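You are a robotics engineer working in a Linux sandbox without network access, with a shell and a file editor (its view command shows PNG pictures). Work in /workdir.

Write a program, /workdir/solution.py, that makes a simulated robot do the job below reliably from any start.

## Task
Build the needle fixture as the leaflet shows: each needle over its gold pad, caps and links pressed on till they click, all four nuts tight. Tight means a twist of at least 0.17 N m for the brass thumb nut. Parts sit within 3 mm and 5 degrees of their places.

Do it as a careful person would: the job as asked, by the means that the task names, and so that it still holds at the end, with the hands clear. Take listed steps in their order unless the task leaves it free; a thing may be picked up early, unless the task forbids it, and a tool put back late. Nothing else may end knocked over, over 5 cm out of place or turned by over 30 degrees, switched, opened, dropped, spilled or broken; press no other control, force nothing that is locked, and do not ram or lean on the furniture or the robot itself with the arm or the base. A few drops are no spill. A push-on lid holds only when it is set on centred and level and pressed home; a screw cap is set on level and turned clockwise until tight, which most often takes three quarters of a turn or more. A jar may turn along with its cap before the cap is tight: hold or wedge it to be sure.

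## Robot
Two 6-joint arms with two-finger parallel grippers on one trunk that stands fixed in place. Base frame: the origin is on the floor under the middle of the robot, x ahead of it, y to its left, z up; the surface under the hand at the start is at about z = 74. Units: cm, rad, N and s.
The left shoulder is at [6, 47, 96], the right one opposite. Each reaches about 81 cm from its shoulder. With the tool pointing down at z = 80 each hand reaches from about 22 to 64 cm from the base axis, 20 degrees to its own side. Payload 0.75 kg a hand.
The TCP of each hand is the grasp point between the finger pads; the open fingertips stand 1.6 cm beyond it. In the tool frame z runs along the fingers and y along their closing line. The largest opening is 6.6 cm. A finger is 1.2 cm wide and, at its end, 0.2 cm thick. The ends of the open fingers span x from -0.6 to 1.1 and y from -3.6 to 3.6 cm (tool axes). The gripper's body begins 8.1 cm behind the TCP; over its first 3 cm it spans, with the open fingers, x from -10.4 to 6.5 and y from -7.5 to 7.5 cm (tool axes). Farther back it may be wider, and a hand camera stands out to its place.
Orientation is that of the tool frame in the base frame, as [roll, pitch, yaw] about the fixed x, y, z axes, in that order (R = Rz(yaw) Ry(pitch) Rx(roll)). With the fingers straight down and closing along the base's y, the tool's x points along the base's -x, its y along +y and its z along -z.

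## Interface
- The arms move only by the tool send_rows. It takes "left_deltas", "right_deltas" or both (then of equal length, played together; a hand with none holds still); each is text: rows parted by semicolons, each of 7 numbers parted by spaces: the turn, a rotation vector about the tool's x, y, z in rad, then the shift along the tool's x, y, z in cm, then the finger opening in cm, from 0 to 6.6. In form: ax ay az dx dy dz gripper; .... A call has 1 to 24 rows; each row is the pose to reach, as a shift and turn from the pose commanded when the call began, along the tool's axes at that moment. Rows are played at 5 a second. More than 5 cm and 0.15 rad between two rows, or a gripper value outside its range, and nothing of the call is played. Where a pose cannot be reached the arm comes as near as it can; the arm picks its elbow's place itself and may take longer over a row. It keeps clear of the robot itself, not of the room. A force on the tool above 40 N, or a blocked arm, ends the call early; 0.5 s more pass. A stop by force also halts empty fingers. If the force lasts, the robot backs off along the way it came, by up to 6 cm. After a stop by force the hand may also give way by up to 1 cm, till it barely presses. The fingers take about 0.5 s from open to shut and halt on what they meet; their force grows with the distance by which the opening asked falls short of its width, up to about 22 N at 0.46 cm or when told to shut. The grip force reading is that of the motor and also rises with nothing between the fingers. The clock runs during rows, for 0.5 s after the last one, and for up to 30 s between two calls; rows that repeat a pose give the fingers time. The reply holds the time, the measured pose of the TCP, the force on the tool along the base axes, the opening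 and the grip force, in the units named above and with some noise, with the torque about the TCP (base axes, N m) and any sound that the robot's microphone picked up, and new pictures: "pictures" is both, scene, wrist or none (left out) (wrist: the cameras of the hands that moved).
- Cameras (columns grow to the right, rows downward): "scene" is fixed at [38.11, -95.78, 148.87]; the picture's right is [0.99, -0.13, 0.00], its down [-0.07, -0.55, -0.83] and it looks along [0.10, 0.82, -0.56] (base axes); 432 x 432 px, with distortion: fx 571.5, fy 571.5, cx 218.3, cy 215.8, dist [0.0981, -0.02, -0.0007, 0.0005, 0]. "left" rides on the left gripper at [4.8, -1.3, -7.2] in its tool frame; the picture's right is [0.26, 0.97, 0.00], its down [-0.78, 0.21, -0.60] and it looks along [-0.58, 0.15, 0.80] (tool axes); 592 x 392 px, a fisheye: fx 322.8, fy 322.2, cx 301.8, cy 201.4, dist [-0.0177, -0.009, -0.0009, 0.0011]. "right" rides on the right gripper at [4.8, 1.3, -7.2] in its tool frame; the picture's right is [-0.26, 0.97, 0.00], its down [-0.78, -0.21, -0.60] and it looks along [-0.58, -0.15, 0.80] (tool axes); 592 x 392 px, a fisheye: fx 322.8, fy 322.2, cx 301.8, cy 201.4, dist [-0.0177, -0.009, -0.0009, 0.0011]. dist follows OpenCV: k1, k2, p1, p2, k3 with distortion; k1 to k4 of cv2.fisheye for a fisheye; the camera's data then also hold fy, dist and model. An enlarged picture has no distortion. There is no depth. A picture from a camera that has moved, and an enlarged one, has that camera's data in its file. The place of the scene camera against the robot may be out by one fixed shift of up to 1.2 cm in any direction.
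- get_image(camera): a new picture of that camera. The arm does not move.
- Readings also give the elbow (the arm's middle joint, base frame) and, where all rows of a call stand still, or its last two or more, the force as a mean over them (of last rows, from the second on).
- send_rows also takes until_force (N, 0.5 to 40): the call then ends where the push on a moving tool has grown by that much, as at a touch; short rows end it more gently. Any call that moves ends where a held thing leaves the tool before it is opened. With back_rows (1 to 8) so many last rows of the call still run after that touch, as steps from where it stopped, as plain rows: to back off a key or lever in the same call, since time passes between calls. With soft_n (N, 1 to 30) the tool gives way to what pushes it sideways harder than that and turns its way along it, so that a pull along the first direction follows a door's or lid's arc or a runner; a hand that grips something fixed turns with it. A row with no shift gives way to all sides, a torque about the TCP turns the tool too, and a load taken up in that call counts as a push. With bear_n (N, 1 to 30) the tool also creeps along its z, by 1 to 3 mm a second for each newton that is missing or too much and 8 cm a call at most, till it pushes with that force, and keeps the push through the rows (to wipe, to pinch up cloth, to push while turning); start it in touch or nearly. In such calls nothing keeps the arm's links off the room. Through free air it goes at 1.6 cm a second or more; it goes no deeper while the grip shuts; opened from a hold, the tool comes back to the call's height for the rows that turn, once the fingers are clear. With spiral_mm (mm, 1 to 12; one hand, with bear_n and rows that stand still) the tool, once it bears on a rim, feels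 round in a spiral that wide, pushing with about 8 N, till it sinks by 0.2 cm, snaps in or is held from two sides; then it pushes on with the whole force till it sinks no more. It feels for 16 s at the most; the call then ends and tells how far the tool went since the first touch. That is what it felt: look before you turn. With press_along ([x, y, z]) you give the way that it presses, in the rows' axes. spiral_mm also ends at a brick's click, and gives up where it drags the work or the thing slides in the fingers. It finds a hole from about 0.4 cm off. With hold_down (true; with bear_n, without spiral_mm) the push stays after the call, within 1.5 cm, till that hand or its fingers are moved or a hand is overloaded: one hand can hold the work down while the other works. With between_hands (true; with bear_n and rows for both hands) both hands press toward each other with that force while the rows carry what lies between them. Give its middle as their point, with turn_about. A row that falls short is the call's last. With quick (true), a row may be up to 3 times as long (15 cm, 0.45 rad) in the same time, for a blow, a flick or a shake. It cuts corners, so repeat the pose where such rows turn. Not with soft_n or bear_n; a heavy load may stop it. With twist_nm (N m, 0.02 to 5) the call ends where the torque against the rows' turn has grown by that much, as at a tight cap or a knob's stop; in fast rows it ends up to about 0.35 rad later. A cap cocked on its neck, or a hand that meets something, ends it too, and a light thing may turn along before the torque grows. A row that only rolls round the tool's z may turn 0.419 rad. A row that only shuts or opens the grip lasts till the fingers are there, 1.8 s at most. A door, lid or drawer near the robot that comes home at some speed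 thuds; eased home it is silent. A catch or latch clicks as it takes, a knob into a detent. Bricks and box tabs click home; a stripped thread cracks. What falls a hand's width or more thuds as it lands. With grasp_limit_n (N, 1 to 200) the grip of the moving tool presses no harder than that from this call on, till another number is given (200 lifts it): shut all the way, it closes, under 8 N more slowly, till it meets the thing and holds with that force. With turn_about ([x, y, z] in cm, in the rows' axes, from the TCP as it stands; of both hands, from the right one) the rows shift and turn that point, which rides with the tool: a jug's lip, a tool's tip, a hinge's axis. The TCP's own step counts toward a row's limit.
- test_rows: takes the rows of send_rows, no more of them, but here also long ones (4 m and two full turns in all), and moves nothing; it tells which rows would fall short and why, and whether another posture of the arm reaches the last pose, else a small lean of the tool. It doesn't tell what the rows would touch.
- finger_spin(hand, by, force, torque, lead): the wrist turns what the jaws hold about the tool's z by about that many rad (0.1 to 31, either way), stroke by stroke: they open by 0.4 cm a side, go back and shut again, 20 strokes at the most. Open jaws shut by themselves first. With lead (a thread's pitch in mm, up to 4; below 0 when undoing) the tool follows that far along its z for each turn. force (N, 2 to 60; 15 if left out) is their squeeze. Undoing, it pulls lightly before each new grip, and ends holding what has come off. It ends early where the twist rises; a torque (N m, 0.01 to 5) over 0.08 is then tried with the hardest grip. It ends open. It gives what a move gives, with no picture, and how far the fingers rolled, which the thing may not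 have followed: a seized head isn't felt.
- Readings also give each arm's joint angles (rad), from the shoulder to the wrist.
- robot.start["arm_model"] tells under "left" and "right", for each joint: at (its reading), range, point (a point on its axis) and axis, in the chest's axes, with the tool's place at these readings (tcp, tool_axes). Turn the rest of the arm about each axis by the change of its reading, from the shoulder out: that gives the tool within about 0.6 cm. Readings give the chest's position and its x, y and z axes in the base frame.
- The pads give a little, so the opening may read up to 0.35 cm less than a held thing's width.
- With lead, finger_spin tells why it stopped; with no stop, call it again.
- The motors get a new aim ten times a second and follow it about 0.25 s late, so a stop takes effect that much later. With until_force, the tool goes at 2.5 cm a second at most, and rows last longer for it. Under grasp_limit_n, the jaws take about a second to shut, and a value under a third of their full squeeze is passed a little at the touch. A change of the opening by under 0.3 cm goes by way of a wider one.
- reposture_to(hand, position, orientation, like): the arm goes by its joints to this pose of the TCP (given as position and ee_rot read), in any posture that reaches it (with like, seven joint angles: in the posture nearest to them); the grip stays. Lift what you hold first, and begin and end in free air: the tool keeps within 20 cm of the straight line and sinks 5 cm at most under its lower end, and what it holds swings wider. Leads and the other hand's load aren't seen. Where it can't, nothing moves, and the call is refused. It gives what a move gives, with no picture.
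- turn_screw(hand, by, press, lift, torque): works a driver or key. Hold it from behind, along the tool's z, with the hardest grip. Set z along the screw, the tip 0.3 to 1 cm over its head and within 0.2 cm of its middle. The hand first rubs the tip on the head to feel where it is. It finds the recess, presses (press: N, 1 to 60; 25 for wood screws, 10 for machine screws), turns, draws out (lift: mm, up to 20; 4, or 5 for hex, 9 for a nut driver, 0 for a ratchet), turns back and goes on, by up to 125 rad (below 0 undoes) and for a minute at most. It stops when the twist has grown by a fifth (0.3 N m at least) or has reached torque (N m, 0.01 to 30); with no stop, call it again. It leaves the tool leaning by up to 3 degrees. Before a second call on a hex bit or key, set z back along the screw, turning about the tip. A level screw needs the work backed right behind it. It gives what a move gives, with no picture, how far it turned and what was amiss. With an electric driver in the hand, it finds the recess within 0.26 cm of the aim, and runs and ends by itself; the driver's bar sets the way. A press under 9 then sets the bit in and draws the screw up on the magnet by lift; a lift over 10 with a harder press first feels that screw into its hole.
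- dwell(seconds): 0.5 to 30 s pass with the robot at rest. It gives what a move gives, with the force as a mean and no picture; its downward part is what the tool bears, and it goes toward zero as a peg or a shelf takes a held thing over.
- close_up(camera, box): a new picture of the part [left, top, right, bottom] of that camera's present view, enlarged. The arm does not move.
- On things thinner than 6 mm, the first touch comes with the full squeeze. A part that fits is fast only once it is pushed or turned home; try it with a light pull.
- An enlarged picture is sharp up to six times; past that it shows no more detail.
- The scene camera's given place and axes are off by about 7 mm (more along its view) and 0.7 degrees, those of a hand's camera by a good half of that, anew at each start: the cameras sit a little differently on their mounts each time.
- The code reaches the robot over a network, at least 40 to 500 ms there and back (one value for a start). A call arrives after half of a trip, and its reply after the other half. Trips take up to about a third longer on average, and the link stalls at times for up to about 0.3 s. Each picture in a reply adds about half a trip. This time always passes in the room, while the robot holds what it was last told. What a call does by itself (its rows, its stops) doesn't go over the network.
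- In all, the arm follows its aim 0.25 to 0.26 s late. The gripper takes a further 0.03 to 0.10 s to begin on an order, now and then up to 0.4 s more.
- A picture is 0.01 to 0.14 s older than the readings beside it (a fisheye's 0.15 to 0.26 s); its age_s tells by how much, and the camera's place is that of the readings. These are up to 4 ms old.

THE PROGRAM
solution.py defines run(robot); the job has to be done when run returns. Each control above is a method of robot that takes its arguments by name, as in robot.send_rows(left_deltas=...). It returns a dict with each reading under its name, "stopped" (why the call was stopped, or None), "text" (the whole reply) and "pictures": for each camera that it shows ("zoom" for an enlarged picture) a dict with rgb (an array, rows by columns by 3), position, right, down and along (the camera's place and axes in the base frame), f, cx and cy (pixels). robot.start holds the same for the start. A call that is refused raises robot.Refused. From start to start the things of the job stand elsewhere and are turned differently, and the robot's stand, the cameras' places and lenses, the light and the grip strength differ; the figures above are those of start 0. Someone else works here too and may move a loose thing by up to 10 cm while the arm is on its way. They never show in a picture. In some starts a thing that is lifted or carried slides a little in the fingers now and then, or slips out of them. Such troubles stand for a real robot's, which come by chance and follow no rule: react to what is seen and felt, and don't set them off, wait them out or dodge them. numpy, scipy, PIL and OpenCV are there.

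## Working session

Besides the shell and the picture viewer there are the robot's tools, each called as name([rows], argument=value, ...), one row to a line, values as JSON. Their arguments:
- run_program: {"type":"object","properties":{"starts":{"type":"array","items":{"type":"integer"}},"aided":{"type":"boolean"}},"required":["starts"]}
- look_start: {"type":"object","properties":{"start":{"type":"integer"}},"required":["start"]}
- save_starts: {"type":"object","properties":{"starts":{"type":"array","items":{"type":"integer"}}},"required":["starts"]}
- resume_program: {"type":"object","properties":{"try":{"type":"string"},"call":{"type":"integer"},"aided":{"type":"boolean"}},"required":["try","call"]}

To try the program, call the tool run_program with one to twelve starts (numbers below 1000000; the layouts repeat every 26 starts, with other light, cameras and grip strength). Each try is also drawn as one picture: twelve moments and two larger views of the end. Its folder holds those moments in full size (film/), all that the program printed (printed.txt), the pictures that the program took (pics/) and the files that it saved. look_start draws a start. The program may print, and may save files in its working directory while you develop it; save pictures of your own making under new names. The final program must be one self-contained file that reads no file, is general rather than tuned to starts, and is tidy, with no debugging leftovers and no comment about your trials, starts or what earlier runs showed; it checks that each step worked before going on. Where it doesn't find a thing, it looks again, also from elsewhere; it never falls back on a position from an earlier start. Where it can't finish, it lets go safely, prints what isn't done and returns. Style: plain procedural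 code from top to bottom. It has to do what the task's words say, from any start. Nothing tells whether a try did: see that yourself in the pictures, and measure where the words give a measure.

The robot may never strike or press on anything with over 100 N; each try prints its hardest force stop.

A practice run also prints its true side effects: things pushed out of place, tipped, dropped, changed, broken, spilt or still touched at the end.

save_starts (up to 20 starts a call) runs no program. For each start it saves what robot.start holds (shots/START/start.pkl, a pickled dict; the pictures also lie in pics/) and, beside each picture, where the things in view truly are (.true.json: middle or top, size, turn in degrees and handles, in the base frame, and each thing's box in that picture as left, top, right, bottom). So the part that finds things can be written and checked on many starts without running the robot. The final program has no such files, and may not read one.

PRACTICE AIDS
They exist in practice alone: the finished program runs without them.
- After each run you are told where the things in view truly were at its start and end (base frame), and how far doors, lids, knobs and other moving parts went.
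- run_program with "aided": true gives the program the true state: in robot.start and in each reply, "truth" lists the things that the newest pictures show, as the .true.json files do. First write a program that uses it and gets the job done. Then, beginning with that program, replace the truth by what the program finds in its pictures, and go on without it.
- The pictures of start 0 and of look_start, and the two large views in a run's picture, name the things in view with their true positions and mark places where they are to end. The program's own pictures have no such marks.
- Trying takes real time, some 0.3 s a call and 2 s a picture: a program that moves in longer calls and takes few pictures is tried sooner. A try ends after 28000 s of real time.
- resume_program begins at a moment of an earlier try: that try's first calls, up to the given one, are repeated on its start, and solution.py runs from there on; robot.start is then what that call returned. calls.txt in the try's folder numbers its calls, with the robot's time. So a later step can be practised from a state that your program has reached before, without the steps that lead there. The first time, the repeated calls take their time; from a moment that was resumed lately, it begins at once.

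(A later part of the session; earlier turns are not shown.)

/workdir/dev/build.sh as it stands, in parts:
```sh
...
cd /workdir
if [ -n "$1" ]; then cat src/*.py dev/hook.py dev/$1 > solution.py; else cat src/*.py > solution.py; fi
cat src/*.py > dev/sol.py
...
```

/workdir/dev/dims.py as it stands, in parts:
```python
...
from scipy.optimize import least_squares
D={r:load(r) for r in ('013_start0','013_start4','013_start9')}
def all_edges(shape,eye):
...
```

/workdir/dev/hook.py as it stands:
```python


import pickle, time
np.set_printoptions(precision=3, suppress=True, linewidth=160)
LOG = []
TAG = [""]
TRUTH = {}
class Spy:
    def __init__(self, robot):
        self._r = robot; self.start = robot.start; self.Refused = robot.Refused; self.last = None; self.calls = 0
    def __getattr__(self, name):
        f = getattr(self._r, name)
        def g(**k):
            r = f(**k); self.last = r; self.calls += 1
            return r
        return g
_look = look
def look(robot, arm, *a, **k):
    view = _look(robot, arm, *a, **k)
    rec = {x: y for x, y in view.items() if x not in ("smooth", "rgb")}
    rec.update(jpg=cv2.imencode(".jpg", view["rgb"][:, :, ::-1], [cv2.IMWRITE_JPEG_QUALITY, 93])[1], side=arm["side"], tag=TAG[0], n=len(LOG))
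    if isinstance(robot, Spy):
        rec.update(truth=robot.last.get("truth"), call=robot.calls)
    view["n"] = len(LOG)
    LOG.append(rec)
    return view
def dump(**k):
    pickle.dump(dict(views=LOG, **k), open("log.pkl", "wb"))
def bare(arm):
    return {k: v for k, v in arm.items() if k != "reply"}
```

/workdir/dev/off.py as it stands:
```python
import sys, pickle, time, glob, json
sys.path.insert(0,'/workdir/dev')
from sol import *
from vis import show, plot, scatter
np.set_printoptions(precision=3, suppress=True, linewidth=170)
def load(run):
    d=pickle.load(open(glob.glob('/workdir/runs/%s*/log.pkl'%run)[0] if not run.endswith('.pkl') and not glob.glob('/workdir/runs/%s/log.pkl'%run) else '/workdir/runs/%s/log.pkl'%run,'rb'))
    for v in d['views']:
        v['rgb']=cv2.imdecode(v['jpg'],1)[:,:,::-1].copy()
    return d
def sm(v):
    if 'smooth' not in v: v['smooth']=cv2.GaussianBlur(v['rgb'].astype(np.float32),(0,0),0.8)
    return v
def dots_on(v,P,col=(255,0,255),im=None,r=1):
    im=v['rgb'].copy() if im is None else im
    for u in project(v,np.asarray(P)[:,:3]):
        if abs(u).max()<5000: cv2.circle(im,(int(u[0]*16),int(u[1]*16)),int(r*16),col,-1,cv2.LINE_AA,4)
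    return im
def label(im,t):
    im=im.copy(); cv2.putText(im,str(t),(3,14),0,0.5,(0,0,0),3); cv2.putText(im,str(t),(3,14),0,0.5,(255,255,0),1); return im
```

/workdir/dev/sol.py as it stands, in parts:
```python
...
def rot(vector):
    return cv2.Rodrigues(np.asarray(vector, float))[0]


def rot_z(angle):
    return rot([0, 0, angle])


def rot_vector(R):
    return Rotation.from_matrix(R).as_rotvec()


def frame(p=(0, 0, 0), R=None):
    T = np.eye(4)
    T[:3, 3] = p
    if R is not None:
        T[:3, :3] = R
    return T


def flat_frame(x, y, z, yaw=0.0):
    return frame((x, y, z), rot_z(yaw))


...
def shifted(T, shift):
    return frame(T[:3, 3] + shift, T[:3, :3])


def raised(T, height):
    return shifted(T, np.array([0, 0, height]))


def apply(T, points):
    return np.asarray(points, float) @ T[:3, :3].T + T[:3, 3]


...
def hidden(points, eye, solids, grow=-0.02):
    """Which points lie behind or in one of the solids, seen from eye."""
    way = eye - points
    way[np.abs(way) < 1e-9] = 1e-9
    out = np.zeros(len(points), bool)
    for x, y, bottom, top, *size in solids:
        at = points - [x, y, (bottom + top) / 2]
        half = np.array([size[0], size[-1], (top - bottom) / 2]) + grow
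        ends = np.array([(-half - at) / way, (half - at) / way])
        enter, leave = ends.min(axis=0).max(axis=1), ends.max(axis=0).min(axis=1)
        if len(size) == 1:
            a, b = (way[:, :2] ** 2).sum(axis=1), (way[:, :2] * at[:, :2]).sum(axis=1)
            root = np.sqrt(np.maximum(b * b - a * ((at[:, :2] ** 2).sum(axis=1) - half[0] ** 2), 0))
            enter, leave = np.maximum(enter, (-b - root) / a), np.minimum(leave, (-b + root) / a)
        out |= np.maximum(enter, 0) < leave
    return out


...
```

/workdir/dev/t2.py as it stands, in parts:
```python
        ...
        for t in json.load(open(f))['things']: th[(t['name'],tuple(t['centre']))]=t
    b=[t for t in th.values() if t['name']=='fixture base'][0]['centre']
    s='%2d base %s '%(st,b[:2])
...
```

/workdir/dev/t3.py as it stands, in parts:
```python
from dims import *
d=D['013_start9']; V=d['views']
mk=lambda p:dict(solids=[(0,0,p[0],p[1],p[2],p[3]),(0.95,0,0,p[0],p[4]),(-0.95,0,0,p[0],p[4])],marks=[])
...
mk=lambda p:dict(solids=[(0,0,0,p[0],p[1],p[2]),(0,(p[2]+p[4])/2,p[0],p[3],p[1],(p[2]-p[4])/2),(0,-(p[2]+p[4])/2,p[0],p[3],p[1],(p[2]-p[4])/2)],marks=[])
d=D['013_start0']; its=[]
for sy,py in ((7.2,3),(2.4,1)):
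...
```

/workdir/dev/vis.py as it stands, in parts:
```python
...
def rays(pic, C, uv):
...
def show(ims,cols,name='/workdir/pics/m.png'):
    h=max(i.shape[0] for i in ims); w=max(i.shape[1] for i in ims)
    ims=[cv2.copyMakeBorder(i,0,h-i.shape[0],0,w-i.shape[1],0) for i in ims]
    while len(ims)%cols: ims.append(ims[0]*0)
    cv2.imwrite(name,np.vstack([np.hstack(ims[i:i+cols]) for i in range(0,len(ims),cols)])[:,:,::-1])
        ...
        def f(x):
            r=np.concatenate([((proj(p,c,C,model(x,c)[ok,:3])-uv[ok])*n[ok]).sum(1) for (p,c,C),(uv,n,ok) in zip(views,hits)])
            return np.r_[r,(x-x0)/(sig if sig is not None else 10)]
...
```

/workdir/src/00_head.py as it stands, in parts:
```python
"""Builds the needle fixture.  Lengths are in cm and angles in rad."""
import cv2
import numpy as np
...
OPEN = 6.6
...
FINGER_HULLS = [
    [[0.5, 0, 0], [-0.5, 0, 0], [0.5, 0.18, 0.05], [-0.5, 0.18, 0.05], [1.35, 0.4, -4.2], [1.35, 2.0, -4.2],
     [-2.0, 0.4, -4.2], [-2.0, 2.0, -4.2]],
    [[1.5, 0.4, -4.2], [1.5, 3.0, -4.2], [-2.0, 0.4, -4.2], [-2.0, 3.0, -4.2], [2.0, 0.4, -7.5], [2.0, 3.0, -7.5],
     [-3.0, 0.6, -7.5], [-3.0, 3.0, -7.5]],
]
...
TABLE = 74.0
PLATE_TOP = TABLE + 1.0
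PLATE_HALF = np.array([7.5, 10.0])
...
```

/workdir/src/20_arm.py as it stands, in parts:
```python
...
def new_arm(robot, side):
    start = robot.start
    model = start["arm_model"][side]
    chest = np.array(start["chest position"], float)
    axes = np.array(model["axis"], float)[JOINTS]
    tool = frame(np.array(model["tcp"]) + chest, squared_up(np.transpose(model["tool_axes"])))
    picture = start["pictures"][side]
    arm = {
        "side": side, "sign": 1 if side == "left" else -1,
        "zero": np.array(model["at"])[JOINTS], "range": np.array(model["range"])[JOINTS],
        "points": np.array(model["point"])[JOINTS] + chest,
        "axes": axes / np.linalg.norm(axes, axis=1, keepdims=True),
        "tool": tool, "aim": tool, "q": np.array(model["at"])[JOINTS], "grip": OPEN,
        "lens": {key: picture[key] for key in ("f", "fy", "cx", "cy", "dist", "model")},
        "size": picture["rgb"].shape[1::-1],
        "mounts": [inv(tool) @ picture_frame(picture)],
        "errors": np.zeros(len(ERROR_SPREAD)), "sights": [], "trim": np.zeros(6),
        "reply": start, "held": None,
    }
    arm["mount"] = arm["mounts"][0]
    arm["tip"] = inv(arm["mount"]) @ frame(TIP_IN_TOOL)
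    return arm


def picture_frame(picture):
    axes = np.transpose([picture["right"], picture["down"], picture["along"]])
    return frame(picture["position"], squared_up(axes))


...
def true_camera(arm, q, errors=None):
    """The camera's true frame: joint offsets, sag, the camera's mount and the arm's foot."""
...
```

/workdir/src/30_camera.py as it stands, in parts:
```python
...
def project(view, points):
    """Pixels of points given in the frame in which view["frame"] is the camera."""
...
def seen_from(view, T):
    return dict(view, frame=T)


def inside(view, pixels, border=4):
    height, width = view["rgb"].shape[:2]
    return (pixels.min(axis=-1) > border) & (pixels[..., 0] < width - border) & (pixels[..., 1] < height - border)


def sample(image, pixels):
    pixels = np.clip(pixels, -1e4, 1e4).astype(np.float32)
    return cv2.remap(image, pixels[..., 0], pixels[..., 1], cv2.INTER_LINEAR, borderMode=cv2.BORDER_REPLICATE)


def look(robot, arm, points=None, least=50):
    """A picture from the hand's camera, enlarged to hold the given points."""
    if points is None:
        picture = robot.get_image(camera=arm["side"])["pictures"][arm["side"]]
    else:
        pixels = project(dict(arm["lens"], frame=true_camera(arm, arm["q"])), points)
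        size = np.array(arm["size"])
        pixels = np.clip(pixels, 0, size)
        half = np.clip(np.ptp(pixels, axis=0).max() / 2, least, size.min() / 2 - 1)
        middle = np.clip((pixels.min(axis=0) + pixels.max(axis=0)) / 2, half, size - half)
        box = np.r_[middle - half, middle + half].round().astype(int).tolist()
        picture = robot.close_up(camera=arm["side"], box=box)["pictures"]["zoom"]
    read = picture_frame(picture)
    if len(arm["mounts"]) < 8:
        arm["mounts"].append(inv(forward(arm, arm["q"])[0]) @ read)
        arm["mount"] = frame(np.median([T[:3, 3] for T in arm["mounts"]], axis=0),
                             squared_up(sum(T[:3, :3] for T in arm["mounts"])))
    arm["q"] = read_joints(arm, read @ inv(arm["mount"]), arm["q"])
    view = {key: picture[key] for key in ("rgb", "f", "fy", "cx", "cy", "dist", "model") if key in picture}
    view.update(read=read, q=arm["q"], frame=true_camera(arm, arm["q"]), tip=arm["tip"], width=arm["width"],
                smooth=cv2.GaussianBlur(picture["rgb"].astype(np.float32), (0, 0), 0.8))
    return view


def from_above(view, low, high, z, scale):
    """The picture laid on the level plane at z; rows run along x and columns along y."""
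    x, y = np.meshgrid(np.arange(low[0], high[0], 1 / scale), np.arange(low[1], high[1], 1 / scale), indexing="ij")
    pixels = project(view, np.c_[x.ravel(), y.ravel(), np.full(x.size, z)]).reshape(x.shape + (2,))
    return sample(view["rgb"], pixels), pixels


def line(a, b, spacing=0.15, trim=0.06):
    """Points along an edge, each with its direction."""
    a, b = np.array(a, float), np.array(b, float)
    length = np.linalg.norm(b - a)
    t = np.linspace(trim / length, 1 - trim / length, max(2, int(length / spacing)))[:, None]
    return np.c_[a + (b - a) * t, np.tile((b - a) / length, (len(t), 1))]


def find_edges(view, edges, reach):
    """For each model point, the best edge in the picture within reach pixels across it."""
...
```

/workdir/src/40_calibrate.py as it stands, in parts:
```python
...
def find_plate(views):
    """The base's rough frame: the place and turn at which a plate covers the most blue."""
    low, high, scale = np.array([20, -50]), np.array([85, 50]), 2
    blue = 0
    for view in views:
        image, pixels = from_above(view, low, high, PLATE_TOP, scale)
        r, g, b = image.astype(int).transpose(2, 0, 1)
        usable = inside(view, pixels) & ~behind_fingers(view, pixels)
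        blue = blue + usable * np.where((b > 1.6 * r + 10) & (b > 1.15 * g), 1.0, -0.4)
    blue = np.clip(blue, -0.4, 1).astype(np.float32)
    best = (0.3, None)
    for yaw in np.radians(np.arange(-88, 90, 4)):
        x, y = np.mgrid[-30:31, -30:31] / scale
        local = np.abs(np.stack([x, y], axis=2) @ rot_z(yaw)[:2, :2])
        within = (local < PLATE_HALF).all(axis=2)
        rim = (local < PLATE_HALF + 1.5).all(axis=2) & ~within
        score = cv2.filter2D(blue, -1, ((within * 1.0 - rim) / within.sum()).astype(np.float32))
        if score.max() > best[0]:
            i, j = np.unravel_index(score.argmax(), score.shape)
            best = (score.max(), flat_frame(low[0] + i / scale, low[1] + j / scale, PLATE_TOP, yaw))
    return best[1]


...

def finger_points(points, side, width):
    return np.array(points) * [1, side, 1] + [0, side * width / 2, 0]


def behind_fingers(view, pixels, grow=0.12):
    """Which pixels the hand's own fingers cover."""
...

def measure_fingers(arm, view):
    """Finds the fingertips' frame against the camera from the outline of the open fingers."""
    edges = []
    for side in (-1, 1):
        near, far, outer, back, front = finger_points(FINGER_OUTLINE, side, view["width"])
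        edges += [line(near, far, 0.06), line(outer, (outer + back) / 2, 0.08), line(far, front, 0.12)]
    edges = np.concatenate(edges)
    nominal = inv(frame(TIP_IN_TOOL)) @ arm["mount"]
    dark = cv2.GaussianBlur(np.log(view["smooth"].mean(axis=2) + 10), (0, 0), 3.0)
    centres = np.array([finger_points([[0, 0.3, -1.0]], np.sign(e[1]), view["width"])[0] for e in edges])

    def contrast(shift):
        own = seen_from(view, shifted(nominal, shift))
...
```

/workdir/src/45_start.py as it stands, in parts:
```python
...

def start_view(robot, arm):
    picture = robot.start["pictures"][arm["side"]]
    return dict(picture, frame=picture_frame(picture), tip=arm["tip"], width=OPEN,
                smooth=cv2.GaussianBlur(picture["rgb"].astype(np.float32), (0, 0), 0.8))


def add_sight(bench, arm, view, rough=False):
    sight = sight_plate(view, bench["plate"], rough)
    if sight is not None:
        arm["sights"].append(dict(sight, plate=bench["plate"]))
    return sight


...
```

View /workdir/pics/m.png

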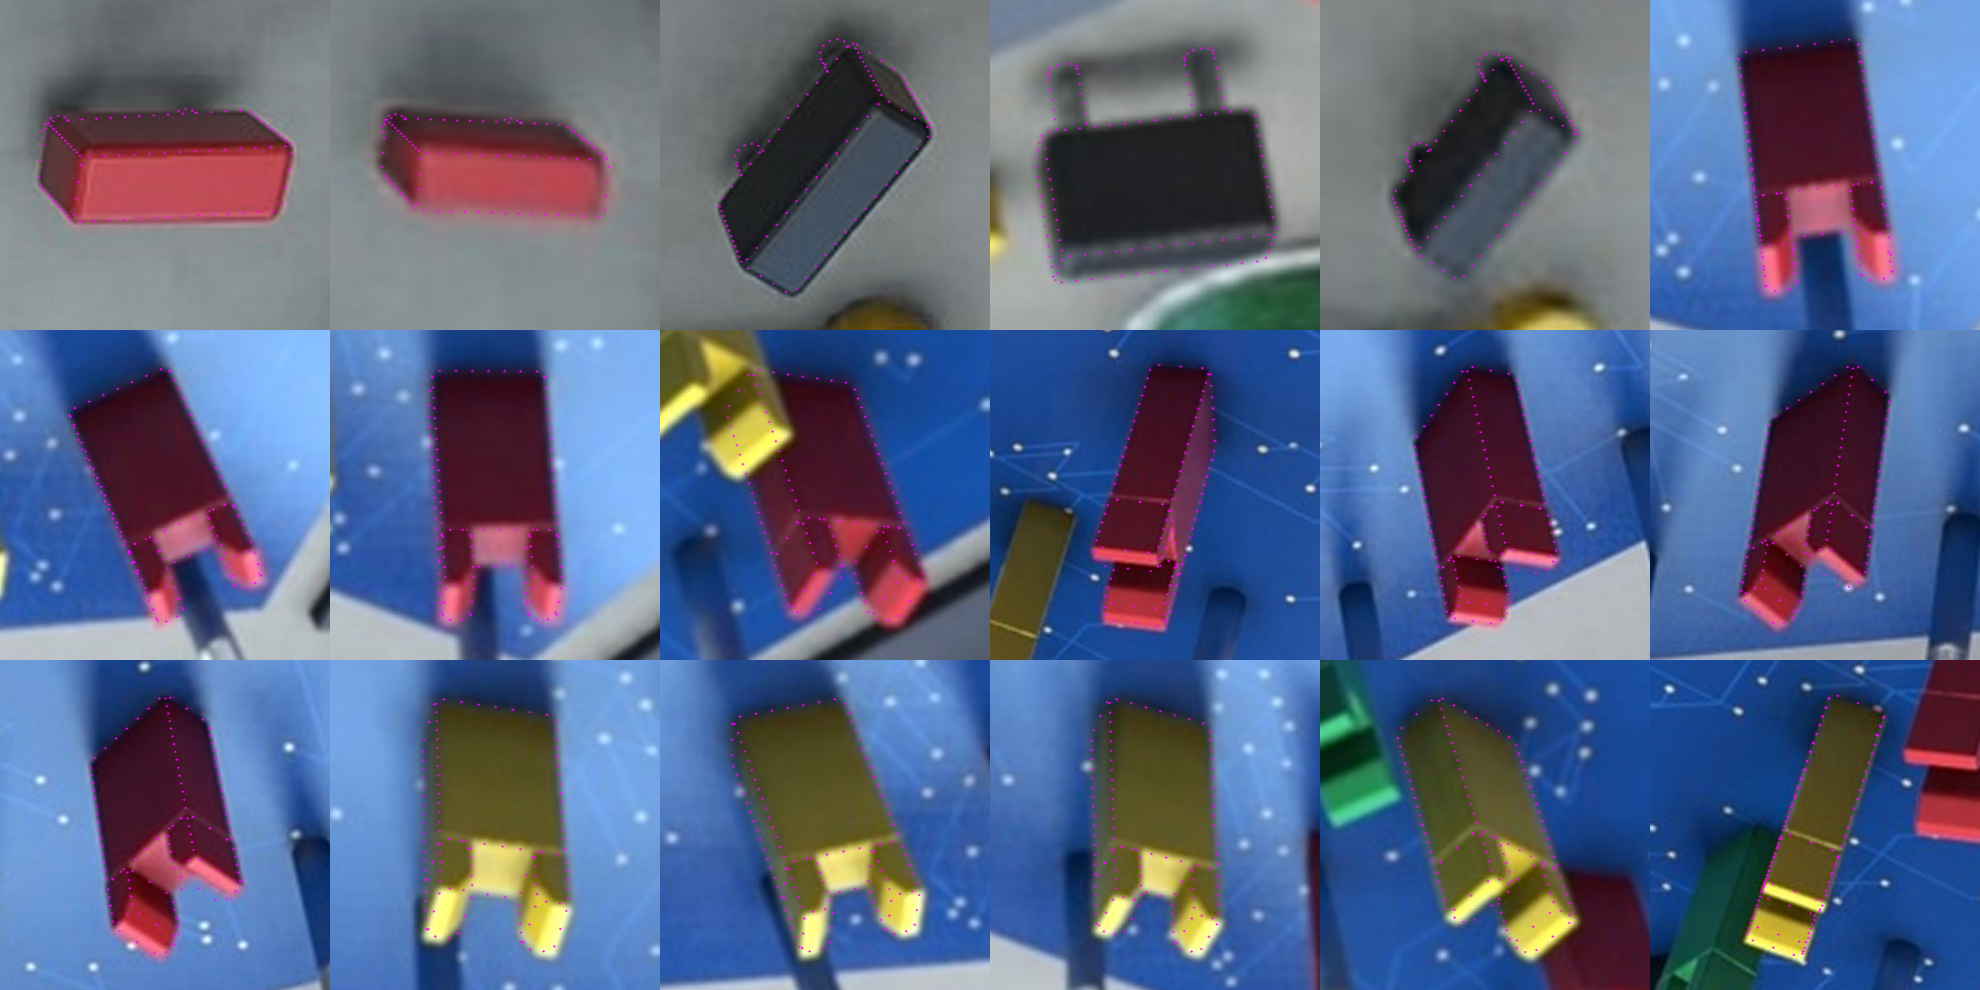

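```bash
cd /workdir; python3 - <<'EOF'
p='src/00_head.py'; s=open(p).read()
s=s.replace('PLATE_TOP = TABLE + 1.0','PLATE_TOP = TABLE + 1.1')
open(p,'w').write(s)

p='src/30_camera.py'; s=open(p).read()
s=s.replace('''    view = {key: picture[key] for key in ("rgb", "f", "fy", "cx", "cy", "dist", "model") if key in picture}
    view.update(read=read, q=arm["q"], frame=true_camera(arm, arm["q"]), tip=arm["tip"], width=arm["width"],
                smooth=cv2.GaussianBlur(picture["rgb"].astype(np.float32), (0, 0), 0.8))
    return view
''','''    return new_view(picture, arm, true_camera(arm, arm["q"]))


def new_view(picture, arm, camera):
    view = {key: picture[key] for key in ("rgb", "f", "fy", "cx", "cy", "dist", "model") if key in picture}
    view.update(read=picture_frame(picture), q=arm["q"], frame=camera, tip=arm["tip"], width=arm["width"])
    view["clear"] = clear_of_fingers(view)
    return view


def finger_points(points, side, width):
    return np.array(points) * [1, side, 1] + [0, side * width / 2, 0]


def clear_of_fingers(view):
    """For each pixel, the angle to the nearest finger or border of the picture."""
    mask = np.zeros(view["rgb"].shape[:2], np.uint8)
    own = seen_from(view, inv(view["tip"]))
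    for side in (-1, 1):
        for hull in FINGER_HULLS:
            corners = finger_points(hull, side, view["width"])
            cloud = corners[:, None] + np.linspace(0, 1, 6)[:, None, None, None] * (corners - corners[:, None])
            pixels = np.clip(project(own, cloud.reshape(-1, 3)), -4000, 4000)
            cv2.fillConvexPoly(mask, cv2.convexHull(pixels.astype(np.int32)), 1)
    mask[[0, -1]] = mask[:, [0, -1]] = 1
    return cv2.distanceTransform(1 - mask, cv2.DIST_L2, 3) / view["f"]


def shown(view, pixels, margin=0.012):
    return sample(view["clear"], pixels if pixels.ndim == 3 else pixels[None]).reshape(pixels.shape[:-1]) > margin


def softened(view, blur):
    return cv2.GaussianBlur(view["rgb"].astype(np.float32), (0, 0), blur)


def cut_out(view, centre, radius, scale):
    """The view turned to centre and cut to radius around it, at scale pixels a cm."""
    eye = view["frame"][:3, 3]
    distance = np.linalg.norm(centre - eye)
    along = (centre - eye) / distance
    down = np.cross(along, view["frame"][:3, 0])
    down /= np.linalg.norm(down)
    half = int(radius * scale)
    cut = {"frame": frame(eye, np.c_[np.cross(down, along), down, along]), "f": scale * distance, "cx": half, "cy": half}
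    v, u = np.mgrid[-half:half + 1, -half:half + 1] / scale
    pixels = project(view, apply(cut["frame"], np.c_[u.ravel(), v.ravel(), np.full(u.size, distance)]))
    pixels = pixels.reshape(u.shape + (2,))
    shrink = np.linalg.norm(pixels[half, half + 1] - pixels[half, half])
    cut["rgb"] = sample(softened(view, 0.3 + 0.4 * shrink), pixels)
    cut["clear"] = sample(view["clear"], pixels)
    cut["clear"][[0, -1]] = cut["clear"][:, [0, -1]] = 0
    cut["smooth"] = softened(cut, 0.7)
    return cut
''')
open(p,'w').write(s)

p='src/40_calibrate.py'; s=open(p).read()
i=s.index('def finger_points'); j=s.index('def measure_fingers')
s=s[:i]+s[j:]
s=s.replace('''        usable = inside(view, pixels) & ~behind_fingers(view, pixels)
        blue = blue + usable * np''','''        blue = blue + shown(view, pixels) * np''')
s=s.replace('''    edges = []
    for side in (-1, 1):
        near''','''    view = dict(view, smooth=softened(view, 0.8))
    edges = []
    for side in (-1, 1):
        near''')
open(p,'w').write(s)

p='src/45_start.py'; s=open(p).read()
i=s.index('def start_view'); j=s.index('def add_sight')
s=s[:i]+'''def start_view(robot, arm):
    picture = robot.start["pictures"][arm["side"]]
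    return new_view(picture, arm, picture_frame(picture))


'''+s[j:]
open(p,'w').write(s)
p='src/20_arm.py'; s=open(p).read()
s=s.replace('''"reply": start, "held": None,''','''"reply": start, "width": OPEN, "held": None,''')
open(p,'w').write(s)
p='dev/hook.py'; s=open(p).read()
s=s.replace('("smooth", "rgb")','("smooth", "rgb", "clear")')
open(p,'w').write(s)
p='dev/off.py'; s=open(p).read()
s=s.replace('''[:,:,::-1].copy()
    return d''','''[:,:,::-1].copy()
        v['clear']=clear_of_fingers(v)
        if run.startswith('013'): v['frame']=raised(v['frame'],0.1)
    return d''')
open(p,'w').write(s)
EOF
cat > src/03_parts.py <<'EOF'

# The parts.  A solid is (x, y, bottom, top, radius) or (x, y, bottom, top, half along x, half along y);
# a mark is an outline on one: (x, y, z, radius) or (x, y, z, half along x, half along y).
# "period" is the turn about z after which a part looks the same; "rests" are (roll, pitch) as it may lie.
QUARTER = np.pi / 2
SHAPES = {
    "nest": {"colour": "blue", "count": 1, "period": np.pi, "rests": [(0, 0)],
             "solids": [(0, 0, 0, 1.24, 4.75, 2.83), (5.6, 0, 0, 1.24, 0.935), (-5.6, 0, 0, 1.24, 0.935)],
             "marks": [(0, 0, 1.24, 4.35, 2.5), (5.6, 0, 1.24, 0.33), (-5.6, 0, 1.24, 0.33)]},
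    "board": {"colour": "red", "count": 1, "period": 2 * np.pi, "rests": [(0, 0)],
              "solids": [(0, 0, 0, 0.16, 4.3, 2.39), (0, -0.9, 0.16, 1.64, 1.09, 0.735)],
              "marks": [(x, 1.6, 0.17, 0.295) for x in (-3, -1, 1, 3)]},
    "cap": {"colour": "white", "count": 2, "period": 0, "rests": [(0, 0), (0, 1.05), (0, np.pi)],
            "solids": [(0, 0, 0, 0.25, 1.6), (0, 0, 0.25, 1.68, 0.785)], "marks": []},
    "pillar": {"colour": "steel", "count": 4, "period": 0, "rests": [(0, 0), (0, QUARTER)],
               "solids": [(0, 0, 0, 2.4, 0.79)], "marks": [(0, 0, 2.4, 0.35), (0, 0, 0, 0.35)]},
    "nut": {"colour": "brass", "count": 4, "period": 0, "rests": [(0, 0), (0, QUARTER), (0, np.pi)],
            "solids": [(0, 0, 0.82, 1.85, 1.19), (0, 0, 0, 0.82, 0.82)],
            "marks": [(0, 0, 1.93, 1.07), (0, 0, 1.93, 0.335), (0, 0, 0, 0.335)]},
}
for COLOUR in ("red", "black"):
    SHAPES[COLOUR + " link"] = {
        "colour": COLOUR, "count": 1, "period": np.pi, "rests": [(0, 0), (QUARTER, 0), (np.pi, 0)], "marks": [],
        "solids": [(0, 0, 1.15, 3.08, 1.46, 0.46), (0.95, 0, 0, 1.15, 0.2), (-0.95, 0, 0, 1.15, 0.2)]}
for COLOUR, LENGTH in (("red", 8.1), ("yellow", 7.02), ("green", 7.02), ("black", 8.1)):
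    SHAPES[COLOUR + " arm"] = {
        "colour": COLOUR, "count": 1, "period": 2 * np.pi,
        "rests": [(0, -0.16), (QUARTER, 0.07), (-QUARTER, 0.07), (np.pi, 0)],
        "solids": [(0, 0, 0, 0.89, 0.895), ((LENGTH + 0.85) / 2, 0, 0.02, 0.86, (LENGTH - 0.85) / 2, 0.285),
                   (LENGTH - 0.28, 0, -1.19, 0.02, 0.05)],
        "marks": [(0, 0, 0.89, 0.34), (0, 0, 0, 0.34)]}
# Ranges of log(red / green), log(blue / green) and log(brightness) for each colour.
COLOURS = {
    "red": [(0.4, 3), (-0.15, 0.6), (3, 6)], "yellow": [(-0.05, 0.35), (-2, -0.3), (3.5, 6)],
    "brass": [(-0.05, 0.4), (-2, -0.25), (3.5, 6)], "green": [(-2, -0.35), (-0.8, -0.08), (3, 6)],
    "blue": [(-0.7, -0.2), (0.1, 0.7), (4.4, 6)], "black": [(-0.25, 0.1), (-0.1, 0.3), (0, 4.6)],
    "white": [(-0.15, 0.08), (-0.08, 0.15), (5.0, 6)], "steel": [(-0.25, 0.1), (-0.1, 0.3), (4.0, 6)],
}
RANDOM = np.random.default_rng(0)
EOF
cat > src/50_shapes.py <<'EOF'


# ---------------------------------------------------------------- shapes

def circle(x, y, z, radius):
    angle = np.linspace(0, 2 * np.pi, int(np.clip(radius * 40, 4, 48)), endpoint=False)
    return np.c_[x + radius * np.cos(angle), y + radius * np.sin(angle), z + 0 * angle,
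                 -np.sin(angle), np.cos(angle), 0 * angle]


def rectangle(x, y, z, half_x, half_y):
    corners = [(x + i * half_x, y + j * half_y, z) for i, j in ((1, 1), (-1, 1), (-1, -1), (1, -1), (1, 1))]
    return np.concatenate([line(a, b, 0.25, 0.1) for a, b in zip(corners, corners[1:])])


@cache
def outline(mark):
    return circle(*mark) if len(mark) == 4 else rectangle(*mark)


def solid_edges(solid, eye):
    x, y, bottom, top, *size = solid
    if len(size) == 1:
        toward = np.arctan2(eye[1] - y, eye[0] - x)
        spread = np.arccos(min(1.0, size[0] / (np.hypot(eye[0] - x, eye[1] - y) + 1e-9)))
        posts = [(x + size[0] * np.cos(a), y + size[0] * np.sin(a)) for a in (toward + spread, toward - spread)]
    else:
        posts = [(x + i * size[0], y + j * size[1]) for i in (-1, 1) for j in (-1, 1)]
    side_on = np.hypot(eye[0] - x, eye[1] - y) / np.linalg.norm(eye - [x, y, top])
    edges = [line((*post, bottom), (*post, top), 0.15 / side_on, 0.1) for post in posts if (top - bottom) * side_on > 0.3]
    return np.concatenate(edges + [outline((x, y, z, *size)) for z in (top, bottom)])


def hidden(points, eye, solids, grow=-0.02):
    """Which points lie behind or in one of the solids, seen from eye."""
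    way = eye - points
    way[np.abs(way) < 1e-9] = 1e-9
    out = np.zeros(len(points), bool)
    for x, y, bottom, top, *size in solids:
        at = points - [x, y, (bottom + top) / 2]
        half = np.array([size[0], size[-1], (top - bottom) / 2]) + grow
        ends = np.array([(-half - at) / way, (half - at) / way])
        enter, leave = ends.min(axis=0).max(axis=1), ends.max(axis=0).min(axis=1)
        if len(size) == 1:
            a, b = (way[:, :2] ** 2).sum(axis=1), (way[:, :2] * at[:, :2]).sum(axis=1)
            root = np.sqrt(np.maximum(b * b - a * ((at[:, :2] ** 2).sum(axis=1) - half[0] ** 2), 0))
            enter, leave = np.maximum(enter, (-b - root) / a), np.minimum(leave, (-b + root) / a)
        out |= np.maximum(enter, 0) < leave
    return out


def edges_from(shape, pose, eye):
    """Points with directions on those edges of a shape at pose that can be seen from eye."""
    eye = apply(inv(pose), eye)
    edges = np.concatenate([solid_edges(solid, eye) for solid in shape["solids"]]
                           + [outline(mark) for mark in shape["marks"]])
    edges = edges[~hidden(edges[:, :3], eye, shape["solids"])]
    return np.c_[apply(pose, edges[:, :3]), edges[:, 3:] @ pose[:3, :3].T]


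@cache
def filling(solid, share, spacing):
    """Points that fill the inner share of a solid."""
    x, y, bottom, top, *size = solid
    half = np.array([size[0], size[-1], (top - bottom) / 2]) * share
    points = np.stack(np.meshgrid(*[np.linspace(-h, h, int(2 * h / spacing) + 2) for h in half]), axis=3).reshape(-1, 3)
    if len(size) == 1:
        points[:, :2] *= np.minimum(1, half[0] / (np.linalg.norm(points[:, :2], axis=1, keepdims=True) + 1e-9))
    return points + [x, y, (bottom + top) / 2]


def body_of(shape, spacing=0.4):
    return np.concatenate([filling(solid, 1.0, spacing) for solid in shape["solids"]])


def core_of(shape):
    """Points that show in the shape's own colour from any side."""
    bulky = [solid for solid in shape["solids"] if solid[-1] > 0.25]
    return np.concatenate([filling(solid, 0.7, 1.0) for solid in bulky])


def middle_of(shape):
    body = body_of(shape)
    return (body.min(axis=0) + body.max(axis=0)) / 2


def radius_of(shape):
    return np.linalg.norm(body_of(shape) - middle_of(shape), axis=1).max()


def resting(shape, rest):
    """The shape's pose as it lies on the table, its middle over the origin."""
    T = frame(R=rot([0, rest[1], 0]) @ rot([rest[0], 0, 0]))
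    middle = apply(T, middle_of(shape))
    return shifted(T, [-middle[0], -middle[1], TABLE - apply(T, body_of(shape))[:, 2].min()])


# ---------------------------------------------------------------- a shape's place in pictures

def likeness(image, colour):
    """From 1 where the picture has that colour to 0 where it clearly has not."""
    red, green, blue = np.log(image.astype(np.float32) + 10).transpose(2, 0, 1)
    values = (red - green, blue - green, np.maximum(np.maximum(red, green), blue))
    off = sum(np.abs(np.clip(value, low, high) - value) for value, (low, high) in zip(values, COLOURS[colour]))
    return np.clip(1 - off / 0.12, 0, 1)


def edge_field(image):
    """Each pixel's edge as a vector at twice its angle, of a length that saturates at 1."""
    level = np.sqrt(cv2.GaussianBlur(image.astype(np.float32), (0, 0), 0.6) + 20)
    du, dv = cv2.Sobel(level, -1, 1, 0), cv2.Sobel(level, -1, 0, 1)
    field = np.dstack([(du * du - dv * dv).sum(axis=2), 2 * (du * dv).sum(axis=2)])
    strength = np.linalg.norm(field, axis=2, keepdims=True)
    return field / (strength + (1.0 + 2.0 * np.sqrt(np.percentile(strength, 30))) ** 2)


def doubled(directions):
    """What edge_field shows along lines that run in these directions."""
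    angle = 2 * np.arctan2(directions[:, 1], directions[:, 0])
    return -np.c_[np.cos(angle), np.sin(angle)]


def evidence(view, colour):
    """Edges and colour in one picture, blank where fingers are."""
    layers = np.dstack([edge_field(view["rgb"]), likeness(view["rgb"], colour) - 0.5])
    return (layers * (view["clear"] > 0.008)[..., None]).astype(np.float32)


def spot(view, shape, rest, centre, radius, most=4, scale=8):
    """Likely poses of a shape that rests so, within radius of centre, each with a score."""
    pose = resting(shape, rest)
    edges = edges_from(shape, pose, np.array([0.01, 0.01, 1000.0]))
    z = np.median(edges[:, 2])
    half = int(radius_of(shape) * scale) + 3
    low = np.asarray(centre)[:2] - radius - half / scale
    _, pixels = from_above(view, low, low + 2 * (radius + half / scale), z, scale)
    shrink = np.median(np.linalg.norm(np.diff(pixels[::8], axis=1), axis=2))
    flat = {"rgb": sample(softened(view, 0.4 * shrink), pixels), "clear": sample(view["clear"], pixels)}
    layers = cv2.GaussianBlur(evidence(flat, shape["colour"]), (0, 0), 0.7)
    rows, columns = np.nonzero(layers[..., 2] > 0.2)
    if len(rows) < 20:
        return []
    first = np.maximum([rows.min() - 2 * half, columns.min() - 2 * half], 0)
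    layers = layers[first[0]:rows.max() + 2 * half, first[1]:columns.max() + 2 * half]
    if min(layers.shape[:2]) <= 2 * half + 1:
        return []
    period = shape["period"] if rest[0] % np.pi == 0 and rest[1] % np.pi == 0 else 2 * np.pi
    yaws = np.linspace(0, period, int(period * half / 2.5) + 1, endpoint=False)
    scores = []
    for yaw in yaws:
        R, kernel = rot_z(yaw), np.zeros((2 * half + 1, 2 * half + 1, 3), np.float32)
        for points, values in ((edges[:, :3], np.c_[doubled((edges[:, 3:] @ R.T)[:, 1::-1]), 0 * edges[:, 0]]),
                               (apply(pose, core_of(shape)), np.array([0, 0, 0.4]))):
            i, j = np.round((points @ R.T)[:, :2] * scale).astype(int).T + half
            np.add.at(kernel, (i, j), values / len(points))
        scores.append(cv2.matchTemplate(layers, kernel, cv2.TM_CCORR))
    score, turn = np.max(scores, axis=0), np.argmax(scores, axis=0)
    i, j = np.nonzero((score == cv2.dilate(score, np.ones((11, 11)))) & (score > 0.3))
    found = [(score[a, b], flat_frame(*(low + (first + [a, b] + half) / scale), 0, yaws[turn[a, b]]) @ pose)
             for a, b in zip(i, j)]
    return sorted(found, key=lambda item: -item[0])[:most]


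def pixel_motion(view, points, centre):
    """Pixels of points, and how they move with a shift and a turn about centre."""
    pixels = project(view, points)
    by_shift = np.stack([project(view, points + 1e-3 * e) - pixels for e in np.eye(3)], axis=2) / 1e-3
    return pixels, np.concatenate([by_shift, np.cross((points - centre)[:, None], by_shift)], axis=2)


def nudged(pose, centre, step):
    R = rot(step[3:])
    return frame(centre + R @ (pose[:3, 3] - centre) + step[:3], R @ pose[:3, :3])


def agreement(cut, layers, shape, pose, steps):
    """How well edges and colour agree with the shape at each of some steps away from pose."""
    centre = apply(pose, middle_of(shape))
    edges = edges_from(shape, pose, cut["frame"][:3, 3])
    pixels, motion = pixel_motion(cut, np.r_[edges[:, :3], apply(pose, core_of(shape))], centre)
    count = len(edges)
    expected = doubled((motion[:count, :, :3] @ edges[:, 3:, None])[..., 0])
    seen = sample(layers, pixels + (steps @ motion.reshape(-1, 6).T).reshape(len(steps), -1, 2))
    clear = shown(cut, pixels, 0.008)
    return ((seen[:, :count, :2] * expected).sum(axis=(1, 2)) / max(clear[:count].sum(), 0.4 * count),
            seen[:, count:, 2].sum(axis=1) / max(clear[count:].sum(), 0.4 * (len(pixels) - count)) + 0.5)


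def hunt(cuts, shape, pose, spread, blurs=(3.0, 3.0, 2.0, 1.2, 1.2, 0.6), count=250):
    """A random search that closes in on the pose that agrees best; spread may be a matrix."""
    root = np.diag(spread) if np.ndim(spread) == 1 else spread
    for blur in blurs:
        steps = RANDOM.normal(size=(count, len(root))) @ root
        steps[0] = 0
        score = 0
        for cut in cuts:
            if blur not in cut:
                cut[blur] = cv2.GaussianBlur(cut["layers"], (0, 0), blur)
            edges, colour = agreement(cut, cut[blur], shape, pose, steps)
            score = score + edges + 0.25 * colour
        best = steps[np.argsort(-score)[:count // 14]]
        step = best[:count // 40].mean(axis=0)
        pose = nudged(pose, apply(pose, middle_of(shape)), step)
        root = np.linalg.qr(np.r_[(best - step) / np.sqrt(len(best)), 0.3 * root], mode="r")
    return pose


def fit(cuts, shape, pose, prior, spread, reaches=(5, 3, 2, 2)):
    """Lays the shape's edges on those of the pictures, within spread of the pose prior."""
    middle = middle_of(shape)
    for reach in reaches:
        centre = apply(pose, middle)
        off = np.r_[centre - apply(prior, middle), rot_vector(pose[:3, :3] @ prior[:3, :3].T)]
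        rows, gaps = [], []
        for cut in cuts:
            edges = edges_from(shape, pose, cut["frame"][:3, 3])
            found_at, across, found = find_edges(cut, edges, reach)
            pixels, motion = pixel_motion(cut, edges[:, :3], centre)
            found &= shown(cut, pixels, 0.008)
            rows.append((across[:, None] @ motion)[found, 0])
            gaps.append(((found_at - pixels) * across).sum(axis=1)[found])
        rows, gaps, step = np.concatenate(rows), np.concatenate(gaps), np.zeros(6)
        for _ in range(4):
            weight = 0.5 / np.sqrt(1 + ((gaps - rows @ step) / (reach / 4)) ** 2)
            step = np.linalg.lstsq(np.r_[rows * weight[:, None], np.diag(1 / spread)],
                                   np.r_[gaps * weight, -off / spread], rcond=None)[0]
        pose = nudged(pose, centre, step)
    return pose


def cuts_around(views, shape, pose, extra, scale):
    cuts = [cut_out(view, apply(pose, middle_of(shape)), radius_of(shape) + extra, scale) for view in views]
    return [dict(cut, layers=evidence(cut, shape["colour"])) for cut in cuts]


def rate(cuts, shape, pose):
    """The share of the shape's edges, and of its colour, that the pictures show."""
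    return np.mean([agreement(cut, cut["layers"], shape, pose, np.zeros((1, 6))) for cut in cuts], axis=0)[:, 0]
EOF
sed -i 's/^import cv2$/from functools import cache\n\nimport cv2/' src/00_head.py
dev/build.sh; cd dev; cat > t4.py <<'EOF'
from off import *
NAME={'board nest':'nest','red test board':'board','steel pillar':'pillar','white retaining cap':'cap','brass thumb nut':'nut'}
def kind_of(n): return NAME.get(n,n.replace('needle ','').replace('supply ',''))
def truths(d):
    th={}
    for t in (d['truth'] or [])+[t for v in d['views'] for t in v.get('truth') or []]:
        if t['name']!='fixture base': th[(t['name'],tuple(t['centre']))]=(kind_of(t['name']),apply(d['bench']['G'],t['centre']))
    return list(th.values())
if __name__=='__main__':
  for run in ('013_start0','013_start4','013_start9'):
    d=load(run); th=truths(d); t0=time.time()
    res={k:[] for k in SHAPES}
    for v in d['views']:
        if v['tag']!='survey' or v['rgb'].shape[0]!=592: continue
        from vis import rays
        r=rays(v,v['frame'][:3,:3],[296,296])[0]; c=v['frame'][:3,3]+r*(74-v['frame'][2,3])/r[2]
        for k,sh in SHAPES.items():
            for s,T in spot(v,sh,sh['rests'][0],c,16,most=5):
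                m=apply(T,middle_of(sh)); dist=min([np.linalg.norm((m-p)[:2]) for kk,p in th if kk==k] or [-1])
                res[k].append((s,dist,v['n'],m[:2]))
    print(run,time.time()-t0)
    for k in res:
        print('  %-11s'%k,'true',' '.join('%.2f'%s for s,dd,n,m in sorted(res[k],key=lambda a:-a[0]) if 0<=dd<2),' | false',' '.join('%.2f(%.0f,%.0f)'%(s,*m) for s,dd,n,m in [a for a in sorted(res[k],key=lambda a:-a[0]) if not 0<=a[1]<2][:5]))
EOF
python3 t4.py
```

```text
013_start0 64.95160818099976
  nest        true 0.93 0.93 0.90 0.42 0.41  | false 0.44(51,-2) 0.43(42,6) 0.43(41,7) 0.43(42,2) 0.41(42,2)
  board       true 0.79 0.78 0.54 0.49  | false 0.43(42,-11) 0.40(39,-15) 0.39(43,-10) 0.36(40,-14) 0.31(42,4)
  cap         true 0.89 0.88 0.87 0.85 0.85 0.82  | false 0.76(33,-21) 0.68(45,-22) 0.66(48,-29) 0.61(34,-17) 0.60(57,-18)
  pillar      true 1.08 1.07 1.07 1.04 1.03 1.02 1.02 1.02 0.84 0.84 0.65  | false 0.85(42,-1) 0.85(35,11) 0.83(41,10) 0.82(50,-18) 0.82(41,10)
  nut         true 1.11 1.11 1.09 0.74 0.58  | false 1.08(45,-22) 0.79(45,-22) 0.76(45,-22) 0.72(54,11) 0.58(53,11)
  red link    true   | false 0.96(49,25) 0.93(49,25) 0.77(59,3) 0.76(59,12) 0.75(59,16)
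  black link  true   | false 0.90(53,-32) 0.86(48,28) 0.81(63,-34) 0.81(63,-35) 0.70(29,2)
  red arm     true 1.04  | false 0.62(53,14) 0.62(54,14) 0.61(59,13) 0.59(39,-11) 0.59(66,19)
  yellow arm  true 1.05 1.04 0.56  | false 0.63(59,15) 0.63(53,16) 0.62(50,10) 0.56(57,10) 0.52(51,10)
  green arm   true 1.02  | false 0.56(66,20) 0.54(68,12) 0.45(64,14) 0.41(63,19) 0.37(60,-34)
  black arm   true 0.83 0.71  | false 0.71(47,-37) 0.67(51,-33) 0.67(48,-33) 0.66(49,-33) 0.66(51,20)
013_start4 60.92779755592346
  nest        true 0.89 0.88 0.84 0.43  | false 0.43(49,0) 0.43(40,2) 0.43(40,7) 0.42(40,3) 0.42(49,-1)
  board       true 0.78 0.78 0.49 0.33  | false 0.47(40,-10) 0.43(40,-10) 0.43(40,-6) 0.40(40,-10) 0.38(40,-11)
  cap         true 0.85 0.81 0.80  | false 0.65(45,-15) 0.63(30,-15) 0.63(31,10) 0.62(31,9) 0.61(30,-14)
  pillar      true 1.09 1.08 1.07 1.06 1.05 1.04 1.04 1.01 0.93 0.88 0.83 0.74 0.69 0.62  | false 0.84(40,-1) 0.82(39,10) 0.82(40,-1) 0.79(39,11) 0.79(40,-0)
  nut         true 1.13 1.12 1.11 1.10 0.99 0.81 0.57 0.55  | false 1.11(58,-19) 0.66(42,13) 0.66(42,13) 0.61(42,12) 0.44(39,-8)
  red link    true   | false 0.80(57,5) 0.80(54,16) 0.79(53,16) 0.74(57,19) 0.72(37,-8)
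  black link  true   | false 0.94(51,-31) 0.88(51,-35) 0.86(46,30) 0.77(62,-32) 0.71(64,24)
  red arm     true 1.07 0.62  | false 0.56(64,20) 0.56(37,-8) 0.54(56,20) 0.54(37,-8) 0.52(41,9)
  yellow arm  true 1.01 0.95 0.67 0.59 0.54 0.48  | false 0.68(43,16) 0.66(57,18) 0.61(58,27) 0.56(46,12) 0.55(46,12)
  green arm   true 0.98  | false 0.66(57,18) 0.56(63,20) 0.56(55,23) 0.45(59,24) 0.36(58,-33)
  black arm   true 0.89  | false 0.79(47,-31) 0.73(49,16) 0.73(46,-36) 0.72(49,-31) 0.69(46,-31)
013_start9 55.37922525405884
  nest        true 0.92 0.90 0.82 0.42  | false 0.44(38,18) 0.43(49,9) 0.43(51,1) 0.42(38,14) 0.41(49,7)
  board       true 0.83 0.80 0.80 0.43  | false 0.55(42,0) 0.48(41,0) 0.45(42,4) 0.39(41,-1) 0.39(42,5)
  cap         true 0.86 0.81 0.79  | false 0.76(49,-10) 0.68(44,-6) 0.54(60,-10) 0.54(41,2) 0.53(41,2)
  pillar      true 1.04 1.04 1.03 1.02 1.01 0.99 0.97 0.89 0.88 0.83 0.77 0.67 0.63  | false 0.83(51,30) 0.81(39,21) 0.80(49,-10) 0.79(37,11) 0.78(39,22)
  nut         true 1.11 1.09 1.08 1.05 0.94 0.75 0.62 0.57 0.46  | false 1.06(49,-10) 0.72(49,-10) 0.67(63,38) 0.44(48,-10) 0.41(41,2)
  red link    true   | false 0.95(40,36) 0.75(39,2) 0.71(39,3) 0.70(41,5) 0.70(41,7)
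  black link  true   | false 0.92(52,-26) 0.92(52,-21) 0.85(51,-26) 0.85(62,-22) 0.84(60,37)
  red arm     true 1.00  | false 0.62(39,2) 0.56(58,23) 0.55(39,2) 0.55(49,34) 0.54(39,3)
  yellow arm  true 1.03 0.59  | false 0.59(52,35) 0.49(47,-22) 0.49(51,27) 0.45(52,-9) 0.40(52,-8)
  green arm   true 0.97 0.50 0.47  | false 0.49(52,27) 0.49(51,27) 0.49(51,22) 0.42(51,22) 0.41(52,26)
  black arm   true 0.88 0.82  | false 0.76(46,10) 0.75(46,14) 0.75(46,4) 0.75(46,13) 0.75(46,11)
```

```bash
cd /workdir; python3 - <<'EOF'
import numpy as np, cv2, time, scipy.fft as F
print(cv2.getNumThreads())
a=np.random.rand(220,220,3).astype(np.float32); k=np.random.rand(55,55,3).astype(np.float32)
t=time.time()
for i in range(50): cv2.matchTemplate(a,k,cv2.TM_CCORR)
print((time.time()-t)/50)
A=F.rfft2(a.transpose(2,0,1),(225,225)); kk=np.ascontiguousarray(k.transpose(2,0,1))
t=time.time()
for i in range(50): F.irfft2((A*F.rfft2(kk,(225,225)).conj()).sum(0),(225,225))
print((time.time()-t)/50)
# shifted sums
pts=np.random.randint(0,55,(120,2)); L=np.random.rand(16,220,220).astype(np.float32)
t=time.time()
for i in range(50):
    acc=np.zeros((165,165),np.float32)
    for n,(i,j) in enumerate(pts): acc+=L[n%16,i:i+165,j:j+165]
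print((time.time()-t)/50)
EOF
cd dev; cat > t5.py <<'EOF'
from off import *
import cProfile,pstats
d=load('013_start9'); v=d['views'][17]
def f():
    for k,sh in SHAPES.items():
        t=time.time(); spot(v,sh,sh['rests'][0],[54,29],16); print(k,round(time.time()-t,2),end='; ')
cProfile.run('f()','/tmp/p'); pstats.Stats('/tmp/p').sort_stats('tottime').print_stats(6)
EOF
python3 t5.py | grep -v '^$' | head -20
```

```text
2
0.010298762321472168
0.0015159845352172852
0.0028318357467651367
nest 1.66; board 1.52; cap 0.09; pillar 0.09; nut 0.07; red link 0.25; black link 0.74; red arm 1.32; yellow arm 0.93; green arm 0.78; black arm 1.91; Mon Dec 21 17:35:53 2026    /tmp/p
         66516 function calls in 9.341 seconds
   Ordered by: internal time
   List reduced from 198 to 6 due to restriction <6>
   ncalls  tottime  percall  cumtime  percall filename:lineno(function)
      605    7.746    0.013    7.746    0.013 {matchTemplate}
      475    0.246    0.001    0.246    0.001 {method 'reduce' of 'numpy.ufunc' objects}
       11    0.175    0.016    0.175    0.016 /workdir/dev/sol.py:376(project)
     1210    0.153    0.000    0.153    0.000 {method 'at' of 'numpy.ufunc' objects}
       11    0.147    0.013    9.334    0.849 /workdir/dev/sol.py:904(spot)
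       11    0.146    0.013    0.146    0.013 {method 'argmax' of 'numpy.ndarray' objects}
```

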